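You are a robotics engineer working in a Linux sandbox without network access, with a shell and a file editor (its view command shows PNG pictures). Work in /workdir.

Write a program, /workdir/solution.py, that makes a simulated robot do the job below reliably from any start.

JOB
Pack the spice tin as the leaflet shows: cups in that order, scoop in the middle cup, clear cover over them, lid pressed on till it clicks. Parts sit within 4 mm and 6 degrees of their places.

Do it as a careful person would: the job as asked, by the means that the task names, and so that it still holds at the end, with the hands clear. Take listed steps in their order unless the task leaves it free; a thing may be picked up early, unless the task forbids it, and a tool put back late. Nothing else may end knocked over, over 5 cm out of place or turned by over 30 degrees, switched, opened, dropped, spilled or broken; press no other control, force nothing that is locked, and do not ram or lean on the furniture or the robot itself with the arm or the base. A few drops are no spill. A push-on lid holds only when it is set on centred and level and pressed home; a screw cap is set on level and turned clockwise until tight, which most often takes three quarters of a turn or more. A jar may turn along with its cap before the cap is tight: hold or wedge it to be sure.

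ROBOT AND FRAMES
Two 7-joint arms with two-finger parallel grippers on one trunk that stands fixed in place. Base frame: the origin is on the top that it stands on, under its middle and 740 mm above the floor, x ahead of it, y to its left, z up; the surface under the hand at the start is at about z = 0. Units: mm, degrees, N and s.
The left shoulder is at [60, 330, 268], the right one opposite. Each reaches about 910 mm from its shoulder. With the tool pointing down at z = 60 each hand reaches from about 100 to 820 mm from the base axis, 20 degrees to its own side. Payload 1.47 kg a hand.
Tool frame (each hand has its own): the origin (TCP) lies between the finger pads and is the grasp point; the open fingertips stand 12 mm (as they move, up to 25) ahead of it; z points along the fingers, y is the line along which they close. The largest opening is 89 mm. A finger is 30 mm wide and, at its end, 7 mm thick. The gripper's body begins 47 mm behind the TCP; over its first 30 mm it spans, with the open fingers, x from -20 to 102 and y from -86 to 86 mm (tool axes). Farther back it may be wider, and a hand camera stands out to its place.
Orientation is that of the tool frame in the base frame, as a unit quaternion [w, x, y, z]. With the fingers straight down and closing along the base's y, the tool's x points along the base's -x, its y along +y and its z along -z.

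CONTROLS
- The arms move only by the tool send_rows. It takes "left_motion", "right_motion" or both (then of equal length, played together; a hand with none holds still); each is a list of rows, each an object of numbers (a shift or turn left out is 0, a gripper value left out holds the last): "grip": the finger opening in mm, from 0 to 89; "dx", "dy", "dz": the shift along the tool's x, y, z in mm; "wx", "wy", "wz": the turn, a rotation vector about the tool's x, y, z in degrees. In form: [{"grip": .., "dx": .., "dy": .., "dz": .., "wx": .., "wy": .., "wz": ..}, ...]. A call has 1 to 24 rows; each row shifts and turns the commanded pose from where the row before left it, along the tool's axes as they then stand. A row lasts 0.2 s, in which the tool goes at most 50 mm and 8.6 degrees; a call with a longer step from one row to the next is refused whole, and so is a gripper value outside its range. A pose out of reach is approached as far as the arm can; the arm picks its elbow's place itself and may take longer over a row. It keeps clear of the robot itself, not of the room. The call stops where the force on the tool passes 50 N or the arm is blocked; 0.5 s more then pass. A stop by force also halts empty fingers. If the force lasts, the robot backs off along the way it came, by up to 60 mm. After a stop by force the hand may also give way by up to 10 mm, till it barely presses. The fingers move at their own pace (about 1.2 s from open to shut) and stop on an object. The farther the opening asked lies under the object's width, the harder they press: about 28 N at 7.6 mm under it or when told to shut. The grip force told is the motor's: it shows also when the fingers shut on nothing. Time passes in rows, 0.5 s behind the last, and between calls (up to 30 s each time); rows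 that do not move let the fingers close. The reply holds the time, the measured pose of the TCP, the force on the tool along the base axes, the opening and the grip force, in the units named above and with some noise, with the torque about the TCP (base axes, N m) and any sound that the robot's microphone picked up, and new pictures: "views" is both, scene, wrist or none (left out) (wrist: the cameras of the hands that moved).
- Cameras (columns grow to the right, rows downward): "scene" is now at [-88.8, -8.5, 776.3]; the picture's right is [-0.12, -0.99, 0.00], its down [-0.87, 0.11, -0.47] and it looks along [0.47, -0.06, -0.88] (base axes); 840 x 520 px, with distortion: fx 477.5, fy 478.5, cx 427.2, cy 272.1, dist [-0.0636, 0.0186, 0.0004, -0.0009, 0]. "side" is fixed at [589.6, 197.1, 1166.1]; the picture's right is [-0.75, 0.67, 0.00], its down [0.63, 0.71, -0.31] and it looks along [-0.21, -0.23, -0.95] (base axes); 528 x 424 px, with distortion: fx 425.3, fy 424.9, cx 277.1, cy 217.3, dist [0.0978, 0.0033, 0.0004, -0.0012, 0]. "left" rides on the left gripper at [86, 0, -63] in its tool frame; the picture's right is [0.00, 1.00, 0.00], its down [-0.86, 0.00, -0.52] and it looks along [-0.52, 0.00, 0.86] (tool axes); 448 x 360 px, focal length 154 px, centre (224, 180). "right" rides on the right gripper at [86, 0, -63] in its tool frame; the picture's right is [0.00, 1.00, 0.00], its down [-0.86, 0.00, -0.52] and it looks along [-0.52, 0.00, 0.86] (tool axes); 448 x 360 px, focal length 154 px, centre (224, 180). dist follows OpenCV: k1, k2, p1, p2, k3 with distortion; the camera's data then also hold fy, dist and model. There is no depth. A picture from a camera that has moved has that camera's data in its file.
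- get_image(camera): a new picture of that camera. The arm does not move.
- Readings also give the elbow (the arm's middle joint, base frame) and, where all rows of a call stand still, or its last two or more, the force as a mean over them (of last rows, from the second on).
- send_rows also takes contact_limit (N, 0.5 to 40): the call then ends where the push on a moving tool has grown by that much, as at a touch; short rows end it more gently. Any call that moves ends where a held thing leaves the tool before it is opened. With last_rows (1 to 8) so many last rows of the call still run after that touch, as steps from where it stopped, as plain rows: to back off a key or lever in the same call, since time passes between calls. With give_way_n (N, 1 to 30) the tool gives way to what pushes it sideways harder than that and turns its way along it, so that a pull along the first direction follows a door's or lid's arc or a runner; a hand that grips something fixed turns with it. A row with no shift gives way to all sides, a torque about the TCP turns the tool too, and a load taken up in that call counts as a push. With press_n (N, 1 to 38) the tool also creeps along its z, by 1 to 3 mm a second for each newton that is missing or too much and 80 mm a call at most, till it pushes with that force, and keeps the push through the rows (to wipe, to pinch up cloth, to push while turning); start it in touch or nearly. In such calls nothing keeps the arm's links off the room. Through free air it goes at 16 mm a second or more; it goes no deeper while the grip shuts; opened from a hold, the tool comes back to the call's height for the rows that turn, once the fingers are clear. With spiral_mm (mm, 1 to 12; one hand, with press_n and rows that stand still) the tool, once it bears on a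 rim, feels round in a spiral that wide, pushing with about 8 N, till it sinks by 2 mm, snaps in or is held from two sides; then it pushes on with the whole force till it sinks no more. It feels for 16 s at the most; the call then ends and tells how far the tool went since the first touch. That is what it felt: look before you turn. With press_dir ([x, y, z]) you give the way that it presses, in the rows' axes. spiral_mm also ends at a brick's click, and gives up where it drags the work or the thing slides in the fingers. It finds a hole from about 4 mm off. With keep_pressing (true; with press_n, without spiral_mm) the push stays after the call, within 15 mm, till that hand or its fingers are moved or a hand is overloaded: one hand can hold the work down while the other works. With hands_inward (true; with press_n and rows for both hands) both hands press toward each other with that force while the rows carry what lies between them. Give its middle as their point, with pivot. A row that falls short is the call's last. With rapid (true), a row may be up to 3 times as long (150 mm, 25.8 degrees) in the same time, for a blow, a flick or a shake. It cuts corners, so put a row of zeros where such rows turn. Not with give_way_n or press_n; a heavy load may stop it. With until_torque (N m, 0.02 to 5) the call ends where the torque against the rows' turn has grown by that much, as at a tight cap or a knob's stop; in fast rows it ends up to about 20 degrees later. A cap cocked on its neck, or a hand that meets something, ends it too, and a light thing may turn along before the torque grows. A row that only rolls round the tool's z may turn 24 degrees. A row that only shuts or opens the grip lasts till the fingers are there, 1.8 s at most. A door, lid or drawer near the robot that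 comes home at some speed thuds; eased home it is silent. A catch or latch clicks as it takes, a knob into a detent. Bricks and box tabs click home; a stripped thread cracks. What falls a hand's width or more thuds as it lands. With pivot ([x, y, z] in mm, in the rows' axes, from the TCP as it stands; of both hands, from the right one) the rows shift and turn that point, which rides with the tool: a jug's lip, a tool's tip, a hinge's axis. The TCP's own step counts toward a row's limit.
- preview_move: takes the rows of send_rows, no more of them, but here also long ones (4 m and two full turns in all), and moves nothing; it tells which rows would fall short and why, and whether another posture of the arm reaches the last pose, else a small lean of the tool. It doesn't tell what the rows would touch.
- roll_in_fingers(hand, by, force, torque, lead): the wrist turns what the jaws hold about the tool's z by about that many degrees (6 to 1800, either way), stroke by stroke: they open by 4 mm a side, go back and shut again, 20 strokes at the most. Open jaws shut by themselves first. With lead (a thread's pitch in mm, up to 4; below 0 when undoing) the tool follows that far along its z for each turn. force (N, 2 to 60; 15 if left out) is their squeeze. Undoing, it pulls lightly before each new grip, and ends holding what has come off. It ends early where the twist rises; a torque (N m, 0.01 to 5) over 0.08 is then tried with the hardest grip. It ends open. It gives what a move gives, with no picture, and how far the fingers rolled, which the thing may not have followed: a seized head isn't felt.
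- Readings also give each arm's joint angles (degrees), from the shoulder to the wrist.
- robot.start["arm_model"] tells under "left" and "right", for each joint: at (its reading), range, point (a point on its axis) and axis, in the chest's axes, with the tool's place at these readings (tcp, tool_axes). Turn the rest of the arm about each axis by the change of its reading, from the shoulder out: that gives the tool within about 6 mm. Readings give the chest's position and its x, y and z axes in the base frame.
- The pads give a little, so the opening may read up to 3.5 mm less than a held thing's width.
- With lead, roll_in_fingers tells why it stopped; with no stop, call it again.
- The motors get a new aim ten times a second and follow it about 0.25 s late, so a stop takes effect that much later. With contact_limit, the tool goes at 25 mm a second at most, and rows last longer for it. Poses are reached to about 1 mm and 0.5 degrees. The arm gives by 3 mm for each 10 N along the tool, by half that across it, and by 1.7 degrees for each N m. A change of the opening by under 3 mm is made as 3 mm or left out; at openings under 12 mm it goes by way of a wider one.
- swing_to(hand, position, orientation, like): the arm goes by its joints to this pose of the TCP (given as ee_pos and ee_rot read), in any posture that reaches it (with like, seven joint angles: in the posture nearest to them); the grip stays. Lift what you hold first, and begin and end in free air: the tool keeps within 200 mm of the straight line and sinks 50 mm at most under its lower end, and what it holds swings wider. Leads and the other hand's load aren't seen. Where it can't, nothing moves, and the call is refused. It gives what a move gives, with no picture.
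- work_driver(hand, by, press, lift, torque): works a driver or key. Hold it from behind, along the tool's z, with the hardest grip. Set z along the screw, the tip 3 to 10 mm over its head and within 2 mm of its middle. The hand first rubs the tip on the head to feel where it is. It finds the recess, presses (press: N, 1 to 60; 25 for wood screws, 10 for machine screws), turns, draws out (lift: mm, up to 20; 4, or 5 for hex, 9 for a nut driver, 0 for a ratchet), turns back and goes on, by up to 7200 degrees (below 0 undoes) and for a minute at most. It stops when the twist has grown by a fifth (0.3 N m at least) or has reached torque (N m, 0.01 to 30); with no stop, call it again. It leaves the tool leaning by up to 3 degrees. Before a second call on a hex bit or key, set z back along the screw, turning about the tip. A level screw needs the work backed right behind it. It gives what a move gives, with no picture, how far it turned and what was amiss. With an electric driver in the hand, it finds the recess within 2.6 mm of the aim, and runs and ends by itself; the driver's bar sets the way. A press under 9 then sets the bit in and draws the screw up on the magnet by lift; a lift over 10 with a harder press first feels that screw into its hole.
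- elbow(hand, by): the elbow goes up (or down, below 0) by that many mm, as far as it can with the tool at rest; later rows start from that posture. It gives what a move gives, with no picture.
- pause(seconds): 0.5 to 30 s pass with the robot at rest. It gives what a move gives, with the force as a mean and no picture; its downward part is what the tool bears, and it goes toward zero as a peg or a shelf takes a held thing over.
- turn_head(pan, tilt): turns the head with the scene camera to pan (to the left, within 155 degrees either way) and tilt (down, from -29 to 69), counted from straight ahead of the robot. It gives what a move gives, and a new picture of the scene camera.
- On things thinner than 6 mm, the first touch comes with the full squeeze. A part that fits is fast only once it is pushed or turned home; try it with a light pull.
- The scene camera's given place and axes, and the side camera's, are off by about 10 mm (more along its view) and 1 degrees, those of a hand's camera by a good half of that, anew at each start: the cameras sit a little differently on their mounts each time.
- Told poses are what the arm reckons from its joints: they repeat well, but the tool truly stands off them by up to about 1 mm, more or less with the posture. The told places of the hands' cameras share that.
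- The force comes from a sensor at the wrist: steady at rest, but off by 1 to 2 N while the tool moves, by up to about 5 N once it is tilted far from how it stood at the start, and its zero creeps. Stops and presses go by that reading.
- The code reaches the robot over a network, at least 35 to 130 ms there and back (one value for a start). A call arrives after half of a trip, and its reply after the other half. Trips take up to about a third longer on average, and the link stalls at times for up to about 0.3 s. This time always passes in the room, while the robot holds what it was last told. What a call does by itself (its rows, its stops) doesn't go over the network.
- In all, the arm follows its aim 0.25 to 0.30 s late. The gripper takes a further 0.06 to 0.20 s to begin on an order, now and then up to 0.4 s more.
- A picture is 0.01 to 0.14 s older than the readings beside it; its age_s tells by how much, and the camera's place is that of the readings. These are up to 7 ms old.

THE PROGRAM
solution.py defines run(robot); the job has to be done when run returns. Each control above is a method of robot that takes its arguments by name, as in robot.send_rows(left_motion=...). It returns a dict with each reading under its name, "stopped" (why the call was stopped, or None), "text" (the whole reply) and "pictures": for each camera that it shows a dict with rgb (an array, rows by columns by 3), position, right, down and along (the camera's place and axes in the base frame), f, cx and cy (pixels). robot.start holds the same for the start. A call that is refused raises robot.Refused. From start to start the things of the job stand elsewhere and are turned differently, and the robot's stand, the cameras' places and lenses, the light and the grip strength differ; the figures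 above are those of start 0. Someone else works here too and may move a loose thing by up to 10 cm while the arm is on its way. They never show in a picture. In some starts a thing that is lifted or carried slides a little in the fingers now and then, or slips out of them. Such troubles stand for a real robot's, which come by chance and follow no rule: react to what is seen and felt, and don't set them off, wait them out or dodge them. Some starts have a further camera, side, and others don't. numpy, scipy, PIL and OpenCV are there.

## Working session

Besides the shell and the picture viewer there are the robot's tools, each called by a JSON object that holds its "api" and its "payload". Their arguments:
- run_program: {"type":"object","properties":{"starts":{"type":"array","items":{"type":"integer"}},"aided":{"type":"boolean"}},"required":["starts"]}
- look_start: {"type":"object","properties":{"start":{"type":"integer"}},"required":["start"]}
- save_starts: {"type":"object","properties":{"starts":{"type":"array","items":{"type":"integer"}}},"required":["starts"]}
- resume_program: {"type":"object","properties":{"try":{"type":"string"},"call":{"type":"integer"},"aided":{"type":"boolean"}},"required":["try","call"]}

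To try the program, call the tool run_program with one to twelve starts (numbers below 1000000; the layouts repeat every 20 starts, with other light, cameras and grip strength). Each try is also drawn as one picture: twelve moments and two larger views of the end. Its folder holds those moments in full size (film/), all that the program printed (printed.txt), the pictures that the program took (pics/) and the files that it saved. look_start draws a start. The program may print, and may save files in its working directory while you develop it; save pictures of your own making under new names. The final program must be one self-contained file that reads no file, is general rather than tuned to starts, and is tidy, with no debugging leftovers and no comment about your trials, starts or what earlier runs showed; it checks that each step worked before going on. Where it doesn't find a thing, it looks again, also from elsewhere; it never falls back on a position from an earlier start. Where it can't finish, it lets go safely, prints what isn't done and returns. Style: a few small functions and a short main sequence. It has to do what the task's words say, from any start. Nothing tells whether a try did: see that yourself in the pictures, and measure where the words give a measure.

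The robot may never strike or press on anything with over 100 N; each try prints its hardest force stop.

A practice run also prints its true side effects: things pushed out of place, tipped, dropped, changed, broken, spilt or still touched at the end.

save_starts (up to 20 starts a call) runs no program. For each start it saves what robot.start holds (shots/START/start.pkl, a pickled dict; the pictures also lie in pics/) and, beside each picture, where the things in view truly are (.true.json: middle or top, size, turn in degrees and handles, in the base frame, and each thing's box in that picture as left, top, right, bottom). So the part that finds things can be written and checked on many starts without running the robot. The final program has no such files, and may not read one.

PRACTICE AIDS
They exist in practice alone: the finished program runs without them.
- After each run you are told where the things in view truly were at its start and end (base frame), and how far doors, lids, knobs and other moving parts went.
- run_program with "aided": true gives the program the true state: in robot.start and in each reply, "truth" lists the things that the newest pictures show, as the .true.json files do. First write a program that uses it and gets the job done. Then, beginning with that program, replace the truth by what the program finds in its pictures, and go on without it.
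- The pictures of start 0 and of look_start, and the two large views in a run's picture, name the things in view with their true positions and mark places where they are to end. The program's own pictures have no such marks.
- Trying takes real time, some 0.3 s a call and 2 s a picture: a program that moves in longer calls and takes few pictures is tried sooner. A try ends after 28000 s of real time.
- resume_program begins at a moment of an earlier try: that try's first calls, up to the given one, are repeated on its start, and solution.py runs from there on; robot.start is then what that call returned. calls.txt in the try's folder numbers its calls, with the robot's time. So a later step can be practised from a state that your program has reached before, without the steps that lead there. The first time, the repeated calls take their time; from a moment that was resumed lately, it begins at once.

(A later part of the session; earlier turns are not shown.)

```bash
cd /workdir; cat dev/p_head.py dev/p_see.py
```

```text
"""Pack the spice tin as its leaflet shows.

A spot (x, y, z, yaw) tells where a thing is: the middle of its foot, for the scoop that of its
bowl and the heading of its handle. A pose (x, y, z, yaw, lean) tells where a hand is: yaw is the
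heading of its camera side, counted on past 180 degrees as the wrist winds, and lean dips that side.
"""
from collections import namedtuple
from contextlib import suppress
from itertools import islice, product

import cv2
import numpy as np
from scipy.optimize import least_squares
from scipy.spatial.transform import Rotation

RING = {"lentil": -60, "fennel": -120, "cumin": 180, "urad": 120, "mustard": 60, "chilli": 0}
RING_RADIUS = 57.5
CUPS = (*RING, "turmeric")
ORDER = (*CUPS, "scoop", "cover", "lid")

# seat and carry: the height of the foot when packed and on the way;
# fall: how far over its seat a part is let go, where the fingers have no room to go with it
Part = namedtuple("Part", "radius height seat carry fall")
CUP = Part(28, 40, 4, 58, 10)
PARTS = {**dict.fromkeys(CUPS, CUP), "scoop": Part(29, 11, 30, 58, 2.8), "cover": Part(85.5, 16, 44, 58, 0),
         "lid": Part(92.5, 47, 39.5, 72, 0), "tin": Part(88.5, 48, 0, 0, 0)}

# The fingertips go along the thing's heading, aside between the fingers and up from its spot.
Grip = namedtuple("Grip", "width opening release along aside up")
GRIPS = {**dict.fromkeys(CUPS, Grip(55.5, 71, 7, 0, 0, 32)), "scoop": Grip(19.6, 36, 2.6, 9, 0, 6),
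         "cover": Grip(17.2, 34, 10, 0, 0, 6.5), "lid": Grip(27.5, 44, 14, 0, 0, 32)}
SPARE_GRIPS = {**dict.fromkeys(CUPS, Grip(7, 18, 10, 0, 25, 30)), "scoop": Grip(19.6, 62, 12, 0, 0, 6)}


class Trouble(Exception):
    """A step did not work out."""


def heading(angle):
    return np.array([np.cos(np.radians(angle)), np.sin(np.radians(angle))])


def bearing(vector):
    return np.degrees(np.arctan2(vector[1], vector[0]))


def wrap(angle):
    return (angle + 180) % 360 - 180


def apart(one, other):
    return np.linalg.norm(one[..., :2] - other[..., :2], axis=-1)


def at_height(place, z):
    return np.array([place[0], place[1], z, *place[3:]])


class View:
    """A picture in logarithmic tones, with the place of its camera."""

    def __init__(self, picture, mount=np.zeros(6)):
        self.picture = picture
        self.set_mount(mount)
        self.tones = np.log(np.float32(picture["rgb"]) + 14)
        red, green, blue = np.log(np.float32(picture["rgb"]) + 6).transpose(2, 0, 1)
        shades = np.stack([red - green, blue - green, green], axis=-1)
        table = shades[green - np.maximum(red, blue) > 0.12]
        self.shades = shades - (np.median(table, axis=0) if len(table) else 0)

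    def set_mount(self, mount):
        """Correct the told camera by a shift and a turn in its own axes."""
        axes = np.array([self.picture[key] for key in ("right", "down", "along")]).T
        self.position = self.picture["position"] + axes @ mount[:3]
        self.axes = axes @ Rotation.from_rotvec(mount[3:], degrees=True).as_matrix()
        return self

    def sample(self, image, points):
        """The values of an image at rows of points in space; NaN where they are out of sight."""
        p = self.picture
        local = ((points - self.position) @ self.axes).astype(np.float32)
        x, y = (local[..., k] / np.maximum(local[..., 2], 1) for k in (0, 1))
        square = np.minimum(x * x + y * y, 4)
        stretch = p["f"] * (1 + square * (p["dist"][0] + square * p["dist"][1])) if "dist" in p else p["f"]
        u, v = np.float32(x * stretch + p["cx"]), np.float32(y * stretch + p["cy"])
        return cv2.remap(image, u, v, cv2.INTER_LINEAR, borderValue=[np.nan] * 3)


def ring(radius, z, count=12):
    """Points of a level circle, each with its outward direction."""
    outward = np.c_[heading(np.arange(count) * 360 / count).T, np.zeros(count)]
    return np.hstack([radius * outward + [0, 0, z], outward])


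def rings(radii, z, count=12):
    return np.vstack([ring(radius, z, count) for radius in radii])


def bright_line(inner, on, outer):
    return (on - (inner + outer) / 2).mean(axis=-1)


def redder_inside(inner, on, outer):
    return (inner - outer) @ np.float32([1, -1, 0])


def lighter_inside(inner, on, outer):
    return (inner - outer).mean(axis=-1)


def darker_inside(inner, on, outer):
    return (outer - inner).mean(axis=-1)


def even_brass_inside(inner, on, outer):
    """Brass may be dull or glaring, but a flat strip of it is the same all over."""
    own = inner.mean(axis=-2, keepdims=True)
    evenness = np.linalg.norm(outer - own, axis=-1) - np.linalg.norm(inner - own, axis=-1)
    return evenness / 4 + (inner - outer) @ np.float32([0.5, 0, -0.3])


# A shade is red less green, blue less green and green, each counted from the table's, and its spread.
SHADES = {"lentil": (0.88, -0.39, -0.3, 0.2), "fennel": (0.11, -0.38, -0.15, 0.16), "cumin": (0.51, -0.1, -0.55, 0.16),
          "urad": (0.3, 0.11, 0.3, 0.14), "mustard": (0.34, 0.2, -0.95, 0.16), "chilli": (1.14, 0.05, -0.8, 0.22),
          "turmeric": (0.57, -0.86, 0.0, 0.22), "brass": (0.64, -1.0, -0.5, 0.45), "steel": (0.28, 0.11, 0.3, 0.17),
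          "white": (0.26, 0.13, 0.6, 0.15), "black": (0.27, 0.2, -0.6, 0.17), "table": (0.02, 0.02, -0.05, 0.2)}
HANDLE = np.array([(28.7, y, 9.7, 1, 0, 0) for y in (-2, 0, 2)]
                  + [(x, side * (3 + x / 25), 9.7, 0, side, 0) for x in np.arange(13, 27, 1.2) for side in (-1, 1)])

# patches: shades on the thing; around: where bare table shows; edges: its sharpest outlines by their contrast,
# which is taken over gap to either side; enough: the score that they have to reach
Look = namedtuple("Look", "patches around edges gap enough")
LOOKS = {**{name: Look({name: rings((9, 19), 37)}, ring(36, 40, 24), {bright_line: ring(27.3, 39.2, 48)}, 2.0, 0.34)
            for name in CUPS},
         "scoop": Look({"brass": ring(5, 8)}, rings((17, 24), 8), {darker_inside: ring(8.2, 9.7, 24), even_brass_inside: HANDLE}, 1.0, 0.36),
         "cover": Look({"white": ring(4, 14)}, rings((17, 23), 14), {lighter_inside: ring(8.5, 13.8, 24)}, 1.0, 0.5),
         "lid": Look({"steel": ring(78, 18, 24)}, rings((45, 112), 20), {darker_inside: ring(65.7, 25, 72)}, 1.2, 0.36),
         "tin": Look({"steel": rings((20, 50, 80), 48)}, ring(98, 48, 24), {redder_inside: ring(88.5, 48, 90)}, 1.2, 0.18)}
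LEAFLET = {"white": np.array([(z / 2, y, z) for z in (5, 16) for y in np.linspace(-195, 195, 14)]
                             + [(z / 2, y, z) for z in (10, 25, 40, 55) for y in (-204, -196, 196, 204)]),
           "table": np.array([(x, y, 0) for x in (-4, -14) for y in np.linspace(-195, 195, 14)]
                             + [(z / 2, y, z) for z in (10, 25, 40, 55) for y in (-226, -216, 216, 226)])}


def placed(vectors, spots, shift=True):
    """Vectors given in a thing's own axes, for each of these spots."""
    cos, sin = heading(spots[:, 3:])
    x, y, z = vectors.T[:3]
    turned = np.stack([cos * x - sin * y, sin * x + cos * y, 0 * cos + z], axis=-1)
    return turned + spots[:, None, :3] * shift


def in_batches(score, spots):
    return np.concatenate([score(batch) for batch in np.array_split(spots, len(spots) // 4000 + 1)])


def shade_score(view, patches, spots):
    """From 0 to 1: how well the patches have their shades if the thing is at these spots."""
    total = np.ones(len(spots))
    for shade, points in patches.items():
        *mean, spread = SHADES[shade]
        likeness = np.exp(-(((view.shades - np.float32(mean)) / np.float32([spread, spread, 4 * spread])) ** 2).sum(axis=-1))
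        left = total > 0.03
        if left.any():
            total[left] *= in_batches(lambda some: np.nan_to_num(view.sample(likeness, placed(points, some))).mean(axis=1), spots[left])
    return total


def edge_score(view, look, spots):
    """From 0 to 1: how much of the outlines shows if the thing is at these spots."""
    def score(some, contrast, edge):
        points, outward = placed(edge, some), placed(edge[:, 3:], some, False)
        steps = np.nan_to_num(contrast(*(view.sample(view.tones, points + k * look.gap * outward) for k in (-1, 0, 1))))
        return (steps / (np.abs(steps) + 0.15)).mean(axis=1)
    return in_batches(lambda some: np.mean([score(some, *outline) for outline in look.edges.items()], axis=0), spots)


def grid(reach, step):
    """Offsets in x, y, z and yaw, out to these reaches."""
    axes = [s * np.arange(-int(r / s + 0.01), int(r / s + 0.01) + 1) for r, s in zip(reach, step)]
    return np.stack(np.meshgrid(*axes), axis=-1).reshape(-1, 4)


def spots_near(view, look, spot, reach, step):
    """Spots round about this one; those at other heights lie along the line of sight."""
    sight_line = np.append(spot[:3] + [0, 0, look.around[0, 2]] - view.position, 0)
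    offsets = grid(reach, step)
    return spot + offsets * [1, 1, 0, 1] + offsets[:, 2:3] * sight_line / sight_line[2]


def refine(view, look, spot, rise=False):
    """The nearby spot at which the outline fits best, and its score."""
    reach = np.array([2, 2, 4.8 * rise, 6 * (look is LOOKS["scoop"])])
    for size in (1, 0.35, 0.12):
        spots = spots_near(view, look, spot, size * reach, size * np.array([0.5, 0.5, 1.2, 2]))
        scores = edge_score(view, look, spots)
        spot = spots[scores.argmax()]
    return spot, scores.max()


def locate(view, name, spot, reach, rise=0, turn=20):
    """The exact spot of a thing within reach of this one, or None. At an unknown height it must show more clearly."""
    look = LOOKS[name]
    spots = spots_near(view, look, spot, (reach, reach, rise, 0), (1.5, 1.5, 4, 1))
    shades = shade_score(view, look.patches, spots) if name != "tin" else np.ones(len(spots))
    spots, shades = spots[shades > 0.25], shades[shades > 0.25]
    if not len(spots):
        return None
    turns = grid((0, 0, 0, turn * (name == "scoop")), (1, 1, 1, 10))
    spots = (spots[:, None] + turns).reshape(-1, 4)
    scores = edge_score(view, look, spots) * np.sqrt(shades).repeat(len(turns))
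    if turn < 180:
        scores -= 0.003 * np.abs(spots[:, 3] - spot[3])
    spot, score = refine(view, look, spots[scores.argmax()], rise > 0)
    return spot if score > look.enough + 0.18 * (rise > 0) else None


def table_around(spot, reach, step=3):
    return at_height(spot, 0) + grid((*np.broadcast_to(reach, 2), 0, 0), (step, step, 1, 1))


def glimpse(view, name, spots):
    """The spot at which a thing most likely stands on the bare table, and its score."""
    look = LOOKS[name]
    scores = shade_score(view, {**look.patches, "table": look.around}, spots)
    return spots[scores.argmax()], scores.max()


def find_leaflet(views, spot, reach, step):
    """The middle of the leaflet's front edge and the way it faces."""
    spots = spot + grid(reach, step)
    scores = sum(shade_score(view, {shade: points}, spots) for view in views for shade, points in LEAFLET.items())
    return spots[scores.argmax()]
```

```bash
cd /workdir; cat dev/p_arm.py dev/p_plan.py
```

```text
def tool_axes(pose):
    return Rotation.from_euler("ZYX", [pose[3], pose[4], 180], degrees=True).as_matrix()


def fingertip(width):
    """How far the fingertips stand ahead of the TCP at this opening."""
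    return np.sqrt(55.0 ** 2 - (width / 2 - 8.9) ** 2) - 30.0


def between(way, step, turn):
    """Evenly spaced poses along a way, without its first."""
    poses = []
    for start, end in zip(way, way[1:]):
        count = int(max(np.linalg.norm((end - start)[:3]) / step, np.linalg.norm((end - start)[3:]) / turn)) + 1
        poses += list(np.linspace(start, end, count + 1)[1:])
    return poses


# offset and turn: the held part's spot, counted from the hand's pose; origin: the pose in which it was taken
Load = namedtuple("Load", "name grip offset turn origin")


class Arm:
    """One arm, with the pose that it was last told to take and what it holds."""

    def __init__(self, robot, side):
        self.robot, self.side, self.sign = robot, side, 1 if side == "left" else -1
        self.base = np.array(robot.start["arm_model"][side]["point"][0][:2])
        self.rest = np.array([250, self.sign * 620, 380, self.sign * 90, 0], float)
        self.mount, self.load, self.parked, self.stopped, self.bad_grasps = np.zeros(6), None, False, None, []
        self.take(robot.start, afresh=True)

    def take(self, reply, afresh=False):
        self.reply, self.width = reply, reply[self.side + "_width"]
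        self.position = np.array(reply[self.side + "_ee_pos"])
        self.axes = Rotation.from_quat(np.roll(reply[self.side + "_ee_rot"], -1)).as_matrix()
        if afresh:
            wound = bearing(self.position[:2] - self.base) + self.sign * reply[self.side + "_joint angles"][6]
            yaw, lean, _ = Rotation.from_matrix(self.axes).as_euler("ZYX", degrees=True)
            self.pose = np.array([*self.position, wound + wrap(yaw - wound), lean])

    def send(self, rows, **options):
        self.take(self.robot.send_rows(**{self.side + "_motion": rows}, **options))
        return self.reply

    def settle(self):
        self.take(self.send([{}, {}]), afresh=True)

    def rows(self, poses):
        rows, position, axes = [], self.position, self.axes
        for pose in poses:
            turn = Rotation.from_matrix(axes.T @ tool_axes(pose)).as_rotvec(degrees=True)
            rows.append(dict(zip(("dx", "dy", "dz", "wx", "wy", "wz"), map(float, (*axes.T @ (pose[:3] - position), *turn)))))
            position, axes = pose[:3], tool_axes(pose)
        return rows

    def can_follow(self, way):
        rows = self.rows(between([self.pose, *way], 1000, 90))
        try:
            return "short" not in self.robot.preview_move(**{self.side + "_motion": rows})["text"]
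        except self.robot.Refused:
            return False

    def follow(self, *way, step=40, grip=None, **options):
        """Go through these poses; tells whether the hand got to the last one."""
        self.parked = False
        poses = between([self.pose, *way], step, 6.5)
        for first in range(0, len(poses), 23):
            batch = poses[first:first + 23]
            rows, leeway = self.rows(batch) + [{}], min(9, 3 + 0.012 * step * len(batch))
            if grip is not None:
                rows[0]["grip"] = float(grip)
            self.stopped, self.pose = self.send(rows, **options)["stopped"], batch[-1]
            twist = Rotation.from_matrix(self.axes.T @ tool_axes(self.pose)).magnitude()
            if self.stopped or np.linalg.norm(self.position - self.pose[:3]) > leeway or np.degrees(twist) > 2:
                self.settle()
                return False
        return True

    def go(self, *way, **options):
        if not self.follow(*way, **options):
            self.check_load()
            raise Trouble(f"the {self.side} hand did not get through")

    def rise(self, z, step=15):
        if self.pose[2] < z - 1:
            self.go(at_height(self.pose, z), step=step)

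    def swing_to_rest(self):
        """Go by the joints, into the plain posture with the elbow up."""
        out = float(bearing(self.rest[:2] - self.base))
        like = [-self.sign * out, 0, 0, 110, 0, 110, 90 - self.sign * out]
        orientation = np.roll(Rotation.from_matrix(tool_axes(self.rest)).as_quat(), 1)
        self.robot.swing_to(hand=self.side, position=self.rest[:3].tolist(), orientation=orientation.tolist(), like=like)
        self.settle()
        self.parked = True

    def grip(self, width):
        self.send([{"grip": float(np.clip(width, 0, 88))}])

    def look(self):
        return View(self.robot.get_image(camera=self.side)["pictures"][self.side], self.mount)

    def holds(self):
        return self.load is not None and self.width > self.load.grip.width - 4

    def check_load(self):
        if self.load and not self.holds():
            raise Trouble(f"the {self.load.name} has left the fingers")

    def load_spot(self):
        return np.array([*(self.position + self.axes @ self.load.offset), self.pose[3] + self.load.turn])

    def wrist_room(self, pose):
        """How far the wrist keeps from the shoulder and from the column under it."""
        along = tool_axes(pose)[:, 2]
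        wrist = pose[:3] - 247 * along - [*self.base, 268]
        from_shoulder = np.hypot(wrist @ along, np.linalg.norm(np.cross(wrist, along)) - 76)
        return min(from_shoulder, np.linalg.norm(wrist[:2]) - 40)


class World:
    """The robot and what is known of the things on the table."""

    def __init__(self, robot):
        self.robot, self.arms = robot, [Arm(robot, "left"), Arm(robot, "right")]
        self.spots, self.leaflet, self.packed, self.clicked = {}, None, set(), False

    def place(self, name):
        """The spot at which a part belongs."""
        tin = self.spots["tin"]
        if name == "scoop":
            return np.array([*(tin[:2] + GRIPS[name].along * heading(tin[3] + 90)), PARTS[name].seat, tin[3] - 90])
        offset = RING_RADIUS * heading(tin[3] + RING[name]) if name in RING else 0
        return np.array([*(tin[:2] + offset), PARTS[name].seat, 0])

    def misfit(self, name):
        return np.linalg.norm((self.spots[name] - self.place(name))[:3])

    def in_place(self, name):
        """The scoop hardly shows against the turmeric, so its last look counts for less."""
        if name == "scoop":
            return self.misfit(name) < 8 and abs(wrap(self.spots[name][3] - self.place(name)[3])) < 15
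        return self.clicked if name == "lid" else self.misfit(name) < 3.6

    def in_tin(self, spot):
        return "tin" in self.spots and apart(spot, self.spots["tin"]) < PARTS["tin"].radius


def hand_balls(width, load=None):
    """Balls (x, y, z, radius in the tool's axes) that together fill the hand and the rim of its load."""
    tip = fingertip(width)
    finger = ((3.5, tip - 4, 4), (4, tip - 14, 5), (7, tip - 28, 8), (14, tip - 48, 13), (26, -64, 17))
    balls = [(x, side * (width / 2 + out), z, r) for side in (-1, 1) for x in (-11, 0, 11) for out, z, r in finger]
    balls += [(x, y, -62, 15) for x in (30, 60, 87) for y in (-10, 10)] + [(0, 0, z, 55) for z in (-105, -150, -200, -260)]
    if load:
        balls += [(x, y, z, 4) for x, y, z in ring(PARTS[load].radius - 4, tip + GRIPS[load].up - 4, 18)[:, :3]]
    return np.array(balls, float)


def fixed_gaps(world, points):
    """How far points are from the leaflet, the wall behind it and the robot's feet."""
    behind, aside = ((points[:, :2] - world.leaflet[:2]) @ heading(world.leaflet[3] + turn) for turn in (0, 90))
    gaps = [np.maximum.reduce([np.abs(aside) - 210, 0.89 * (0.5 * points[:, 2] - behind), points[:, 2] - 265]), 205 - behind]
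    gaps += [np.maximum(apart(points, arm.base) - 65, points[:, 2] - 150) for arm in world.arms]
    return np.min([*gaps, apart(points, np.zeros(2)) - 60], axis=0)


def loose_gaps(world, points, name):
    """How far points are from the loose things other than this one."""
    gaps = []
    for other, spot in world.spots.items():
        beside = apart(points, spot) - PARTS[other].radius
        if other != name:
            gaps.append(np.maximum(np.abs(beside + 1) - 1 if other == "tin" else beside, points[:, 2] - spot[2] - PARTS[other].height))
    return np.min(gaps, axis=0)


def clearance(world, poses, balls, name=None):
    """The least gap between the hand and the fixed things; with a name, also the loose ones but that."""
    points = np.vstack([pose[:3] + balls[:, :3] @ tool_axes(pose).T for pose in poses])
    gaps = fixed_gaps(world, points)
    if name:
        gaps = np.minimum(gaps, loose_gaps(world, points, name))
    return (gaps - np.tile(balls[:, 3], len(poses))).min()


def exposure(world, name, start, ends):
    """The lengths of straight legs, where a stretch with the load over other things counts fivefold."""
    points = np.linspace(start[:2], ends, 30)
    over = [apart(points, spot) < PARTS[other].radius + PARTS[name].radius for other, spot in world.spots.items() if other != name]
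    return apart(start, ends) * (1 + 4 * np.any(over, axis=0).mean(axis=0))


def routes(world, arm, start, end, width, load=None):
    """Ways from start to end, by one corner at most, that keep off the fixed things; the best first."""
    corners = np.vstack([(start + end)[:2] / 2, table_around(np.array([310, 0, 0, 0]), (180, 690), 30)[:, :2]])
    costs = sum(exposure(world, load, pose, corners) if load else apart(pose, corners) for pose in (start, end))
    costs[0] -= 20
    balls = hand_balls(width, load)
    least_gap = min(20, *(clearance(world, [pose], balls) - 2 for pose in (start, end)))
    least_room = min(160, *(arm.wrist_room(pose) - 3 for pose in (start, end)))
    for corner in corners[np.argsort(costs)[:300]]:
        via = start + (end - start) * apart(start, corner) / (apart(start, corner) + apart(end, corner) + 1e-6)
        via[:2] = corner
        poses = between([start, via, end], 25, 15)
        if min(map(arm.wrist_room, poses)) >= least_room and clearance(world, poses, balls) >= least_gap:
            yield [via, end]


def travel(world, arm, end, grip=None):
    """Bring the hand to a pose above the things on the table."""
    load = arm.load and arm.load.name
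    for way in islice(routes(world, arm, arm.pose, end, max(arm.width, grip or 0), load), 0, 40, 8):
        if arm.can_follow(way):
            return arm.go(*way, step=30 if load else 40, grip=grip)
    raise Trouble(f"the {arm.side} hand finds no way")


def park(world, arm):
    """Take an empty hand up and aside, where it hides nothing."""
    if not arm.parked:
        try:
            arm.rise(150, step=30)
            travel(world, arm, arm.rest)
        except Trouble:
            arm.follow(at_height(arm.pose, arm.rest[2]))
            arm.swing_to_rest()
        arm.parked = True


def make_room(world, arm):
    for other in world.arms:
        if other is not arm:
            park(world, other)


def arms_for(world, spot):
    """The arms that can work at a spot: the nearer one first, but at the tin the one that is there."""
    arms = [arm for arm, other in (world.arms, world.arms[::-1]) if apart(spot, other.base) > 200]
    return sorted(arms, key=lambda arm: apart(spot, arm.base) + 1000 * (arm.parked and world.in_tin(spot)))


def grasp_pose(spot, grip, yaw, lean):
    """A leaning hand grips with the lower corners of its fingertips."""
    tips = spot[:3] + [*(grip.along * heading(spot[3])), grip.up]
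    return np.array([*(tips - tool_axes([0, 0, 0, yaw, lean]) @ [lean / 3, -grip.aside, fingertip(grip.width)]), yaw, lean])


def stances(world, arm, name, spot, grip, lean=0, yaws=None):
    """Poses in which the hand has room for this grip at a spot, each with its cost."""
    if yaws is None:
        yaws = spot[3] + np.arange(0, 360, 180 if grip.along else 15)
    out, options = bearing(spot[:2] - arm.base), []
    for winding in wrap(np.asarray(yaws) - out):
        pose = grasp_pose(spot, grip, out + winding, lean)
        gap = clearance(world, [pose], hand_balls(grip.opening), name)
        failed = [bad for bad in arm.bad_grasps if apart(pose, bad) < 15 and bad[4] == lean]
        if gap > 2 and abs(winding) < 170 and 132 + 15 * len(failed) < arm.wrist_room(pose) < 625 and len(failed) < 3:
            alike = sum(abs(wrap(2 * (pose[3] - bad[3]))) < 50 for bad in failed)
            options.append((2 * max(0, abs(winding) - 120) + 10 * max(0, 20 - gap) + 100 * alike, pose))
    return options


def free_spot(world, arm, name):
    """A bare patch of table near the tin that both arms can work at."""
    spots = table_around(np.array([310, 0, 0, 0]), (170, 700), 10)
    gaps = np.minimum(fixed_gaps(world, spots) - 20, loose_gaps(world, spots, name)) - PARTS[name].radius
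    from_tin = apart(spots, world.spots["tin"])
    usable = (gaps > 12) & (from_tin > 110) & (from_tin < 340) & (apart(spots, arm.base) < 560)
    usable &= np.all([apart(spots, one.base) > 225 for one in world.arms], axis=0)
    if not usable.any():
        raise Trouble(f"there is no room to set the {name} down")
    costs = apart(spots, world.spots[name]) + 6 * np.maximum(0, 45 - gaps)
    return np.array([*spots[usable][costs[usable].argmin(), :3], world.place(name)[3]])


# over: the pose that the part is carried to; packs: whether that is over the tin or over a free spot
Move = namedtuple("Move", "name arm grip grasp over packs")


def moves(world, arm, name, grip, lean, packs):
    """Ways to take a part with this grip and carry it on, the best first."""
    spot, carry = world.spots[name], PARTS[name].carry
    goal = at_height(world.place(name), carry) if packs else free_spot(world, arm, name)
    if packs and name in RING:
        inward = bearing((world.spots["tin"] - goal)[:2])
        ends = [(cost + extra, pose) for yaw, extra in ((inward, 0), (inward + 180, 100))
                for cost, pose in stances(world, arm, name, goal, grip, lean, [yaw])]
    else:
        ends = stances(world, arm, name, goal, grip, lean)
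    options = []
    for (cost, grasp), (more, end) in product(stances(world, arm, name, spot, grip, lean), ends):
        if not grip.along or abs(wrap(end[3] - grasp[3] - goal[3] + spot[3])) < 1:
            cost += more + 0.3 * abs(end[3] - grasp[3]) + 0.1 * abs(grasp[3] - arm.pose[3])
            options.append((cost, Move(name, arm, grip, grasp, at_height(end, end[2] - goal[2] + carry), packs)))
    return [move for _, move in sorted(options, key=lambda option: option[0])]


def hover(grasp, extra=0):
    return at_height(grasp, max(grasp[2] + 25, 75) + extra)


def in_reach(world, move):
    name, arm, grip, grasp, over, packs = move
    down = at_height(over, over[2] - PARTS[name].carry + PARTS[name].seat * packs - 5)
    lifted = at_height(grasp, max(over[2], grasp[2] + 15))
    there = next(routes(world, arm, arm.pose, hover(grasp, 35), grip.opening), None)
    onward = next(routes(world, arm, lifted, over, grip.width, name), None)
    return there and onward and arm.can_follow([*there, grasp, lifted, *onward, down])


def plan(world, name):
    """Choose how to pack a part; failing that, how to fetch it to where it can be taken better."""
    usual, spare = GRIPS[name], SPARE_GRIPS.get(name, GRIPS[name])
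    for grip, lean, packs in ((usual, 0, True), *product((usual, spare), (0, 18, 26, 34), [False])):
        for arm in arms_for(world, world.spots[name]):
            for move in moves(world, arm, name, grip, lean, packs)[:18:3]:
                make_room(world, arm)
                if in_reach(world, move):
                    return move
    raise Trouble(f"no hand reaches the {name}")
```

```bash
cd /workdir; cat dev/p_find.py dev/p_task.py
```

```text
def visit(world, spot, height=125):
    """Bring a hand over a spot, as near as it can go."""
    lookout = Grip(88, 88, 0, 0, 0, height)
    for arm in arms_for(world, spot):
        outward = spot[:2] - arm.base
        above = np.array([*(arm.base + outward * max(1, 205 / np.linalg.norm(outward))), 0, arm.pose[3]])
        options = stances(world, arm, None, above, lookout)
        for _, pose in sorted(options, key=lambda option: option[0] + 0.3 * abs(option[1][3] - arm.pose[3]))[:12:3]:
            make_room(world, arm)
            with suppress(Trouble):
                arm.rise(110)
                travel(world, arm, pose, grip=88)
                return arm
    raise Trouble("no hand gets there to look")


def vantage_views(world):
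    """Pictures of the table from one place after another."""
    for arm in world.arms:
        park(world, arm)
    yield View(world.robot.get_image(camera="scene")["pictures"]["scene"])
    for arm in world.arms:
        yield arm.look()
    for x, y in ((300, 560), (330, 300), (280, 60), (280, -60), (330, -300), (300, -560)):
        with suppress(Trouble):
            yield visit(world, np.array([x, y, 0, 0]), 280).look()


def search(world, names, missed=()):
    """Look for things all over the table, though not where they were missed or where others stand."""
    spots = table_around(np.array([350, 0, 0, 0]), (320, 850), 4)
    taken = [(spot, PARTS[other].radius) for other, spot in world.spots.items() if other not in names]
    for spot, radius in taken + [(spot, 40) for spot in missed]:
        spots = spots[apart(spots, spot) > radius]
    best = dict.fromkeys(names, -1)
    for view in vantage_views(world):
        for name in names:
            spot, score = glimpse(view, name, spots)
            if score > best[name]:
                best[name], world.spots[name] = score, spot
        if min(best.values()) > 0.5:
            break


def fit_mount(views, tin):
    """The camera's mount and the tin's spot that agree with all these views, and the worst misfit."""
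    rim, look = np.array([0, 0, PARTS["tin"].height]), LOOKS["tin"]
    seen = [locate(view, "tin", glimpse(view, "tin", table_around(tin, 100))[0], 15, 32) for view in views]
    views, seen = [view for view, spot in zip(views, seen) if spot is not None], [spot for spot in seen if spot is not None]
    if len(views) < 3:
        return np.zeros(6), tin, np.inf
    guess = np.array([0, 0, 0, 0, 0, 0, *tin[:2]])
    for _ in range(3):
        local = [(spot[:3] + rim - view.position) @ view.axes for view, spot in zip(views, seen)]

        def misfit(x):
            offsets = [view.set_mount(x[:6]).position + view.axes @ one - rim - [*x[6:], 0] for view, one in zip(views, local)]
            return np.concatenate([*offsets, x[:6] / [16, 16, 24, 1.2, 1.2, 1.2]])

        guess = least_squares(misfit, guess).x
        worst, tin = np.abs(misfit(guess)[:-6]).max(), np.array([*guess[6:], 0, tin[3]])
        seen = [refine(view, look, tin, rise=True)[0] for view in views]
    return guess[:6], tin, worst


def calibrate(world, arm):
    """Look at the tin from several sides to learn how this hand's camera really sits."""
    make_room(world, arm)
    for _ in range(3):
        views = []
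        for ahead, aside, z, winding in ((30, 0, 250, -60), (25, 45, 140, -75), (0, -10, 175, -20), (25, -45, 140, 30), (45, 0, 115, 75)):
            tin = world.spots["tin"]
            yaw = bearing(tin[:2] - arm.base) + arm.sign * winding
            pose = np.array([*(tin[:2] - ahead * heading(yaw) - aside * heading(yaw + 90)), z, yaw, 0])
            if clearance(world, [pose], hand_balls(88)) > 25:
                with suppress(Trouble):
                    travel(world, arm, pose, grip=88)
                    views.append(arm.look())
                    if len(views) == 1:
                        world.spots["tin"] = glimpse(views[0], "tin", table_around(tin, 120))[0]
        mount, world.spots["tin"], worst = fit_mount(views, world.spots["tin"])
        if worst < 2.5:
            arm.mount = mount
            return views
        search(world, ["tin"])
    raise Trouble(f"the {arm.side} camera does not find the tin")


def survey(world):
    """Find the leaflet, the tin and the parts, and calibrate the hands' cameras."""
    for arm in world.arms:
        arm.follow(at_height(arm.pose, arm.rest[2]), grip=88)
    for arm in world.arms:
        arm.swing_to_rest()
    world.leaflet = find_leaflet([next(vantage_views(world))], np.array([520, 0, 0, 0]), (120, 400, 0, 15), (6, 8, 1, 3))
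    search(world, ["tin"])
    views = [view for arm in world.arms for view in calibrate(world, arm)]
    world.leaflet = find_leaflet(views, world.leaflet, (30, 40, 0, 4), (2, 3, 1, 0.8))
    search(world, ORDER)


def see_tin(world, view):
    """Bring the tin's spot up to date; if it has been moved, the cups in it tell how it has turned."""
    old = world.spots["tin"]
    for reach in (6, 110):
        new = locate(view, "tin", old, reach)
        if new is not None:
            break
    else:
        raise Trouble("the tin does not show")
    world.spots["tin"], cups = new, world.packed & set(RING)
    if apart(new, old) > 8 and cups:
        turned = new + grid((0, 0, 0, 28), (1, 1, 1, 0.5))
        places = {name: placed(np.array([[*(RING_RADIUS * heading(RING[name])), CUP.seat]]), turned)[:, 0] for name in cups}
        scores = sum(edge_score(view, LOOKS[name], np.c_[places[name], turned[:, 3]]) for name in cups)
        world.spots["tin"] = turned[scores.argmax()]
        world.spots.update({name: world.place(name) for name in world.packed})


def see(world, view, name, reach):
    """Bring a part's spot up to date; tells whether it shows in the view."""
    spot = world.spots[name]
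    if spot[2]:
        spot = locate(view, name, spot, 10)
    else:
        spot = locate(view, name, glimpse(view, name, table_around(spot, reach))[0], 10, turn=180)
    if spot is not None and not spot[2] and world.in_tin(spot):
        spot = locate(view, name, at_height(spot, CUP.seat), 10)
    if spot is not None:
        world.spots[name] = spot
    return spot is not None


def see_fallen(world, view, name):
    """Look for a part that may lie in the tin or on top of other things."""
    spot = locate(view, name, at_height(world.spots[name], 22), 110, 24, turn=180)
    if spot is not None and spot[2] < 15:
        spot = locate(view, name, at_height(spot, CUP.seat if world.in_tin(spot) else 0), 15)
    if spot is not None:
        world.spots[name] = spot
    return spot is not None


def sight(world, arm, name):
    """Take a new picture and bring a part and its neighbours up to date; tells whether it shows."""
    view = arm.look()
    near_tin = apart(world.spots[name], world.spots["tin"]) < 190
    if world.in_tin(world.spots[name]) and name != "lid":
        see_tin(world, view)
    for other in ORDER:
        if other != name and other not in world.packed and apart(world.spots[other], arm.position) < 200:
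            see(world, view, other, 45)
    if world.in_tin(world.spots[name]) and name in CUPS:
        for other in world.packed - {name}:
            if see(world, view, other, 0) and not world.in_place(other):
                world.packed.remove(other)
    return see(world, view, name, 110) or (near_tin and see_fallen(world, view, name))


def find(world, name):
    """Look at a part from close by, searching the table if it is not there; gives the arm that sees it."""
    missed = []
    for _ in range(3):
        with suppress(Trouble):
            arm = visit(world, world.spots[name])
            if sight(world, arm, name):
                return arm
        missed.append(world.spots[name])
        search(world, [name], missed)
    world.spots[name] = missed[0]
    raise Trouble(f"the {name} is nowhere to be seen")


def aim(world, move):
    """Bring the open fingers right over the part; gives the pose in which to grip it."""
    name, arm, grip, grasp = move[:4]
    travel(world, arm, hover(grasp, 35), grip=grip.opening)
    for _ in range(4):
        if not sight(world, arm, name):
            raise Trouble(f"the {name} is no longer there")
        spot = world.spots[name]
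        turn = wrap(2 * (spot[3] - grasp[3])) / 2 if grip.along else 0
        grasp = grasp_pose(spot, grip, grasp[3] + turn, grasp[4])
        if apart(grasp, move.grasp) > 25 or abs(turn) > 20 or clearance(world, [grasp], hand_balls(grip.opening), name) < 0:
            raise Trouble(f"the {name} has been moved")
        if np.linalg.norm(hover(grasp)[:3] - arm.position) < 2.5 and abs(turn) < 5:
            return grasp
        arm.go(hover(grasp), step=20)
    raise Trouble(f"the {name} does not keep still")


def pick(world, move):
    name, arm, grip = move[:3]
    arm.bad_grasps.append(move.grasp)
    grasp, spot = aim(world, move), world.spots[name]
    if not arm.follow(grasp, step=5, contact_limit=5):
        if arm.position[2] > grasp[2] + 4 or not arm.stopped:
            raise Trouble(f"the fingers meet something beside the {name}")
        arm.go(at_height(arm.pose, arm.position[2] + 2))
    arm.grip(grip.width - 12)
    if arm.width < grip.width - 4 or (grip is GRIPS[name] and arm.width > grip.width + 4):
        raise Trouble(f"the fingers have missed the {name}")
    arm.bad_grasps.pop()
    offset = arm.axes.T @ (spot[:3] - arm.position)
    arm.load = Load(name, grip, np.array([offset[0], -grip.aside, offset[2]]), spot[3] - grasp[3], grasp)
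    arm.rise(max(move.over[2], grasp[2] + 15))


def align(world, arm):
    """Bring the held part over its place; gives the pose that would be exactly right."""
    name = arm.load.name
    for _ in range(4):
        view = arm.look()
        if name == "lid":
            if not see(world, view, "cover", 0):
                raise Trouble("the cover does not show through the lid")
            world.spots["tin"][:2] = world.spots["cover"][:2]
        else:
            see_tin(world, view)
        held = arm.load_spot() if name == "cover" else locate(view, name, arm.load_spot(), 8)
        if held is None:
            raise Trouble(f"the {name} does not sit right in the fingers")
        error = world.place(name) - held
        turn = wrap(error[3]) if name == "scoop" else 0
        pose = np.array([*(arm.position[:2] + error[:2]), arm.pose[2], arm.pose[3] + turn, 0])
        if np.linalg.norm(error[:2]) < 1.5 and abs(turn) < 3:
            return pose
        arm.go(pose, step=20)
    raise Trouble(f"the {name} does not come over its place")


def lower(arm, pose, z):
    """Go down gently from this pose till the load touches or its foot is at z; gives the height of the foot."""
    arrived = arm.follow(pose, at_height(pose, arm.position[2] + z - arm.load_spot()[2]), step=2.5, contact_limit=3)
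    arm.check_load()
    if not (arrived or arm.stopped):
        raise Trouble(f"the {arm.side} hand cannot go down there")
    return arm.load_spot()[2]


def let_go(world, arm, spot):
    world.spots[arm.load.name], wider, arm.load = spot, arm.load.grip.release, None
    arm.grip(arm.width + wider)
    arm.settle()
    arm.rise(max(arm.pose[2] + 25, 110), step=10)


def ease_off(arm):
    arm.send([{}] * 8, press_n=1, give_way_n=1)
    arm.settle()
    arm.check_load()


def press_lid(world, arm):
    """Push the lid till it clicks."""
    for force in (24, 34):
        world.clicked = world.clicked or bool(arm.send([{}] * 12, press_n=force, give_way_n=2).get("heard"))
    ease_off(arm)


def put_in(world, arm):
    """Set the held part down at its place; a cover or lid that lands on the rim feels its way in."""
    name = arm.load.name
    fall = PARTS[name].fall if world.packed else 0
    deep_enough = PARTS[name].seat + fall + (2.5 if name == "cover" else 4.5)
    foot = lower(arm, align(world, arm), PARTS[name].seat + (fall or -5))
    if name in ("cover", "lid") and deep_enough < foot < PARTS["tin"].height + 2.5:
        arm.send([{}] * 4, press_n=5, spiral_mm=4)
        ease_off(arm)
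    if arm.load_spot()[2] > deep_enough:
        raise Trouble(f"the {name} does not go in")
    if name == "lid":
        press_lid(world, arm)
    let_go(world, arm, world.place(name))


def nudge(world, arm, name):
    """Slide a cup to its place with the fingers spread inside its rim."""
    start, end = (np.array([*spot[:2], 39 + fingertip(26), arm.pose[3], 0]) for spot in (world.spots[name], world.place(name)))
    arm.go(at_height(start, 90), grip=18)
    arm.go(start, step=2.5, contact_limit=3)
    arm.grip(27.5)
    arm.follow(end, step=1, contact_limit=5)
    arm.grip(20)
    arm.rise(110, step=10)


def set_down(world, arm, pose):
    """Carry the held part over this pose and set it down there."""
    arm.rise(arm.pose[2] + PARTS[arm.load.name].carry - arm.load_spot()[2])
    travel(world, arm, at_height(pose, arm.pose[2]))
    lower(arm, arm.pose, -5)
    let_go(world, arm, at_height(arm.load_spot(), 0))


def recover(world, arm):
    """After trouble: put back what the hand still holds, and get the fingers clear."""
    arm.settle()
    if arm.holds():
        with suppress(Trouble, world.robot.Refused):
            set_down(world, arm, arm.load.origin)
            see_tin(world, visit(world, world.spots["tin"]).look())
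    if arm.holds():
        with suppress(Trouble):
            lower(arm, arm.pose, -5)
    if arm.load:
        world.spots[arm.load.name], arm.load = at_height(arm.load_spot(), 0), None
    arm.grip(arm.width + 10)
    arm.follow(at_height(arm.pose, max(arm.pose[2], 120)), step=10)


def handle(world, name):
    """Take one step toward getting a part packed, and look at the outcome."""
    arm = find(world, name)
    if not (world.in_place(name) or name in CUPS and world.misfit(name) < 12):
        move = plan(world, name)
        pick(world, move)
        if not move.packs:
            return set_down(world, move.arm, move.over)
        travel(world, move.arm, move.over)
        put_in(world, move.arm)
        arm = find(world, name)
    if name in CUPS and 2.3 < world.misfit(name) < 12:
        nudge(world, arm, name)
        find(world, name)
    if world.in_place(name):
        world.packed.add(name)


def pack(world, names):
    """Pack these parts in their order, taking one up again if it is seen out of place."""
    tries = dict.fromkeys(names, 0)
    while name := next((name for name in names if name not in world.packed), None):
        tries[name] += 1
        if tries[name] > 9:
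            raise Trouble(f"the {name} does not get to its place")
        try:
            handle(world, name)
        except (Trouble, world.robot.Refused) as trouble:
            print(f"Trying again, as {trouble}.")
            for arm in world.arms:
                if not arm.parked:
                    recover(world, arm)


def run(robot):
    world = World(robot)
    try:
        survey(world)
        for names in (CUPS, ["scoop"], ["cover"], ["lid"]):
            pack(world, names)
    except (Trouble, robot.Refused) as trouble:
        print(f"Giving up, as {trouble}. Not packed: {', '.join(name for name in ORDER if name not in world.packed)}.")
    for arm in world.arms:
        with suppress(Trouble, robot.Refused):
            park(world, arm)
```

```bash
cd /workdir; cat dev/p_debug.py; cat dev/inject.py; cat dev/logs.py
```

```text
import pickle as _pickle, time as _time, traceback as _tb, sys as _sys, builtins as _b
_NAMES = {"lentil": "red lentil cup", "fennel": "fennel seed cup", "cumin": "cumin seed cup", "urad": "urad dal cup", "mustard": "mustard seed cup",
          "chilli": "chilli powder cup", "turmeric": "turmeric cup", "scoop": "brass spice scoop", "cover": "clear inner cover", "lid": "spice tin lid", "tin": "round spice tin"}
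_run = run
np.set_printoptions(suppress=True, precision=1, linewidth=200)
_clock, _lines, _G = [0.0, 0], [], {}


def note(*a):
    _lines.append(" ".join(map(str, ("%6.1f #%d" % tuple(_clock), *(round(float(x), 2) if isinstance(x, (float, np.floating)) else x for x in a)))))


def print(*a):
    note("PRINT", *a)
    if a != _G.get("said"):
        _b.print("#%d" % _clock[1], *(str(x).replace("Trying again, as the", "") for x in a))
    _G["said"] = a


def _true(name):
    t = _G["spy"].T.get(_NAMES[name])
    if t is None:
        return np.full(4, np.nan)
    return np.array([*(t["centre"][:2] - (9 * heading(t["yaw"]) if name == "scoop" else 0 * heading(0))), t["foot_top_z"][0], t["yaw"] if name == "scoop" else 0.])


def _err(name, spot):
    e = spot - _true(name)
    e[3] = wrap(e[3]) if name == "scoop" else 0
    return e


def _tilt(name):
    return (_G["spy"].T.get(_NAMES[name]) or {}).get("tilt")


class _Spy:
    def __init__(self, robot):
        self._r, self.start, self.Refused, self.T, self.log, self.last = robot, robot.start, robot.Refused, {}, [], robot.start
        self._see(robot.start, "start")

    def _see(self, rep, what):
        if "t" in rep:
            _clock[0] = rep["t"]; self.last = rep
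        truth = rep.get("truth") or []
        for t in truth:
            old = self.T.get(t["name"])
            if old and old["foot_top_z"][0] < 3 and t["foot_top_z"][0] < 3 and np.hypot(*(np.subtract(old["centre"], t["centre"])[:2])) > 3:
                note("TRUTH moved", t["name"], old["centre"], t["centre"], old["yaw"], t["yaw"])
            self.T[t["name"]] = t
        if rep.get("heard"):
            note("HEARD", rep["heard"])
        if rep.get("stopped") and "as much as was asked" not in rep["stopped"]:
            note("STOPPED", rep["stopped"][:150], rep.get("left_ee_pos"), rep.get("right_ee_pos"))
        f, tag, name = _sys._getframe(), [], ""
        while f:
            if f.f_code.co_name in ("align", "aim", "find", "search", "calibrate", "survey") or f.f_code.co_name.startswith("look_"):
                tag.append(f.f_code.co_name); name = name or f.f_locals.get("name", "")
            f = f.f_back
        for cam, pic in (rep.get("pictures") or {}).items():
            w = _G.get("world")
            mount = next((a.mount for a in w.arms if a.side == cam), np.zeros(6)) if w else np.zeros(6)
            self.log.append(dict(tag=((tag or ["start"])[0] + " " + name).strip(), cam=cam, pic=pic, call=_clock[1], truth={t["name"]: t for t in truth}, used=mount.copy(),
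                                 spots={k: v.copy() for k, v in w.spots.items()} if w else {},
                                 state={k: v for k, v in self.last.items() if k not in ("pictures", "truth", "text", "arm_model")}))

    def __getattr__(self, name):
        def call(**k):
            _clock[1] += 1
            rep = getattr(self._r, name)(**k)
            if name == "preview_move" and "short" in rep["text"]:
                note("preview:", rep["text"][:150])
            self._see(rep, name)
            if name == "send_rows" and "out of reach" in rep["text"]:
                note("SHORT", [l for l in rep["text"].split("\n") if "out of reach" in l][0][50:200])
            if name == "send_rows" and "press_n" in k:
                side = "left" if "left_motion" in k else "right"
                note("press", {a: b for a, b in k.items() if "motion" not in a}, rep[side + "_ee_pos"], rep[side + "_ft_force"], rep[side + "_width"], rep["stopped"], [l for l in rep["text"].split("\n") if "spiral" in l or "touch" in l])
            return rep
        return call


def _wrap(holder, fn, report):
    old = holder[fn] if isinstance(holder, dict) else getattr(holder, fn)

    def new(*a, **k):
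        r = old(*a, **k)
        try:
            report(r, *a, **k)
        except Exception:
            note("DEBUG FAILED", fn, _tb.format_exc()[-300:])
        return r
    holder.__setitem__(fn, new) if isinstance(holder, dict) else setattr(holder, fn, new)


_g = globals()
_wrap(World, "__init__", lambda r, w, robot: _G.update(world=w))
_wrap(Arm, "follow", lambda r, arm, *way, **k: note("  follow", arm.side, way[-1], "" if r else "FAILED", "miss", arm.position - way[-1][:3], arm.width))
_wrap(Arm, "grip", lambda r, arm, w: note("  grip", w, arm.width))
_wrap(_g, "fit_mount", lambda r, views, tin: note("MOUNT", len(views), r[0], "tin err", _err("tin", r[1]), "worst", r[2]))
_wrap(_g, "search", lambda r, w, names, missed=(): note("SEARCH", {n: round(float(np.linalg.norm(_err(n, w.spots[n])[:2]))) if _NAMES[n] in _G["spy"].T else None for n in names}))
_wrap(_g, "sight", lambda r, w, arm, name: note("sight", name, r, w.spots[name], "err", _err(name, w.spots[name]), "tilt", _tilt(name),
                                                *(("off place", w.spots[name] - w.place(name)) if w.in_tin(w.spots[name]) else ())))
_wrap(_g, "plan", lambda m, w, name: note("PLAN", name, m.arm.side, m.grip.width, m.grasp, m.over, "packs" if m.packs else "ASIDE"))
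_wrap(_g, "lower", lambda r, arm, pose, z: note("lower", arm.load.name, z, r, arm.reply[arm.side + "_ft_force"], arm.reply[arm.side + "_torque"]))
_wrap(_g, "locate", lambda r, view, name, spot, reach, rise=0, turn=0: _sys._getframe(2).f_code.co_name in ("align", "see_tin") and note("  held" if name != "tin" else "  tin", name, None if r is None else (_err(name, r), r - spot), _tilt(name)))
_wrap(_g, "nudge", lambda r, w, arm, name: note("NUDGE", name))
_wrap(_g, "see_fallen", lambda r, w, view, name: note("FALLEN", name, r, w.spots[name], _true(name), _tilt(name)))


def _report():
    tin, out, bad = _true("tin"), [], False
    w = _G["world"]
    w.spots["tin"] = np.array([*tin[:3], w.spots["tin"][3]])
    for name in ORDER:
        e = _true(name) - w.place(name)
        out.append("%s %.1f" % (name[:3], np.linalg.norm(e[:2])) + (" z%+.0f" % e[2] if abs(e[2]) > 1.5 else "") + (" %+.0fdeg" % wrap(e[3]) if name == "scoop" else ""))
        bad |= not (np.linalg.norm(e[:2]) < 4 and abs(e[2]) < 2 and (name != "scoop" or abs(wrap(e[3])) < 6))
    print("BAD" if bad else "GOOD", ", ".join(out), "turn %.0f" % w.spots["tin"][3])


def run(robot):
    spy = _G["spy"] = _Spy(robot)
    try:
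        _run(spy)
        spy.get_image(camera="scene")
        _report()
    except Exception:
        print(_tb.format_exc())
    for e in spy.log:
        e["pic"] = {k: v for k, v in e["pic"].items() if k != "rgb"} | {"png": cv2.imencode(".png", e["pic"]["rgb"])[1].tobytes()}
    _pickle.dump(spy.log, open("log.pkl", "wb"))
    open("notes.txt", "w").write("\n".join(_lines) + "\n")
    _b.print("END t %.0f cpu %.1f" % (_clock[0], _time.process_time()))


_align, _hit = align, set()


def align(world, arm):
    pose = _align(world, arm)
    if arm.load.name in ("cover", "lid") and arm.load.name not in _hit:
        _hit.add(arm.load.name)
        pose[:2] += 3 * heading(1000 * pose[0])
    return pose
import pickle,glob,cv2,numpy as np,sys
def load(run):
    f=glob.glob(f'/workdir/runs/{run}*/log.pkl')[0] if not run.endswith('.pkl') else run
    L=pickle.load(open(f,'rb'))
    for e in L: e['pic']['rgb']=cv2.imdecode(np.frombuffer(e['pic'].pop('png'),np.uint8),1)
    return L
def mont(ims,cols,out,sc=1,labels=None):
    ims=[cv2.resize(np.ascontiguousarray(i),None,fx=sc,fy=sc,interpolation=cv2.INTER_CUBIC if sc>=1 else cv2.INTER_AREA) for i in ims]
    if labels:
        for i,l in zip(ims,labels): cv2.putText(i,l,(3,14),0,0.45,(0,255,255),1)
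    H=max(i.shape[0] for i in ims);W=max(i.shape[1] for i in ims)
    ims=[cv2.copyMakeBorder(i,0,H-i.shape[0],0,W-i.shape[1],0) for i in ims]
    while len(ims)%cols: ims.append(ims[0]*0)
    cv2.imwrite(out,np.vstack([np.hstack(ims[i:i+cols]) for i in range(0,len(ims),cols)]))
if __name__=='__main__':
    # logs.py run scale cols call,call,...|tagprefix
    L=load(sys.argv[1])
    if len(sys.argv)==2: print([(e['call'],e['tag'],e['cam'][0]) for e in L]); sys.exit()
    sel=sys.argv[4].split(',')
    E=[e for e in L if str(e['call']) in sel or any(not s.isdigit() and e['tag'].startswith(s) for s in sel)]
    mont([e['pic']['rgb'][::-1,::-1,::-1] if e['cam']!='scene' else e['pic']['rgb'][:,:,::-1] for e in E],int(sys.argv[3]),'/workdir/view/a.png',float(sys.argv[2]),['%d %s'%(e['call'],e['tag']) for e in E])
```

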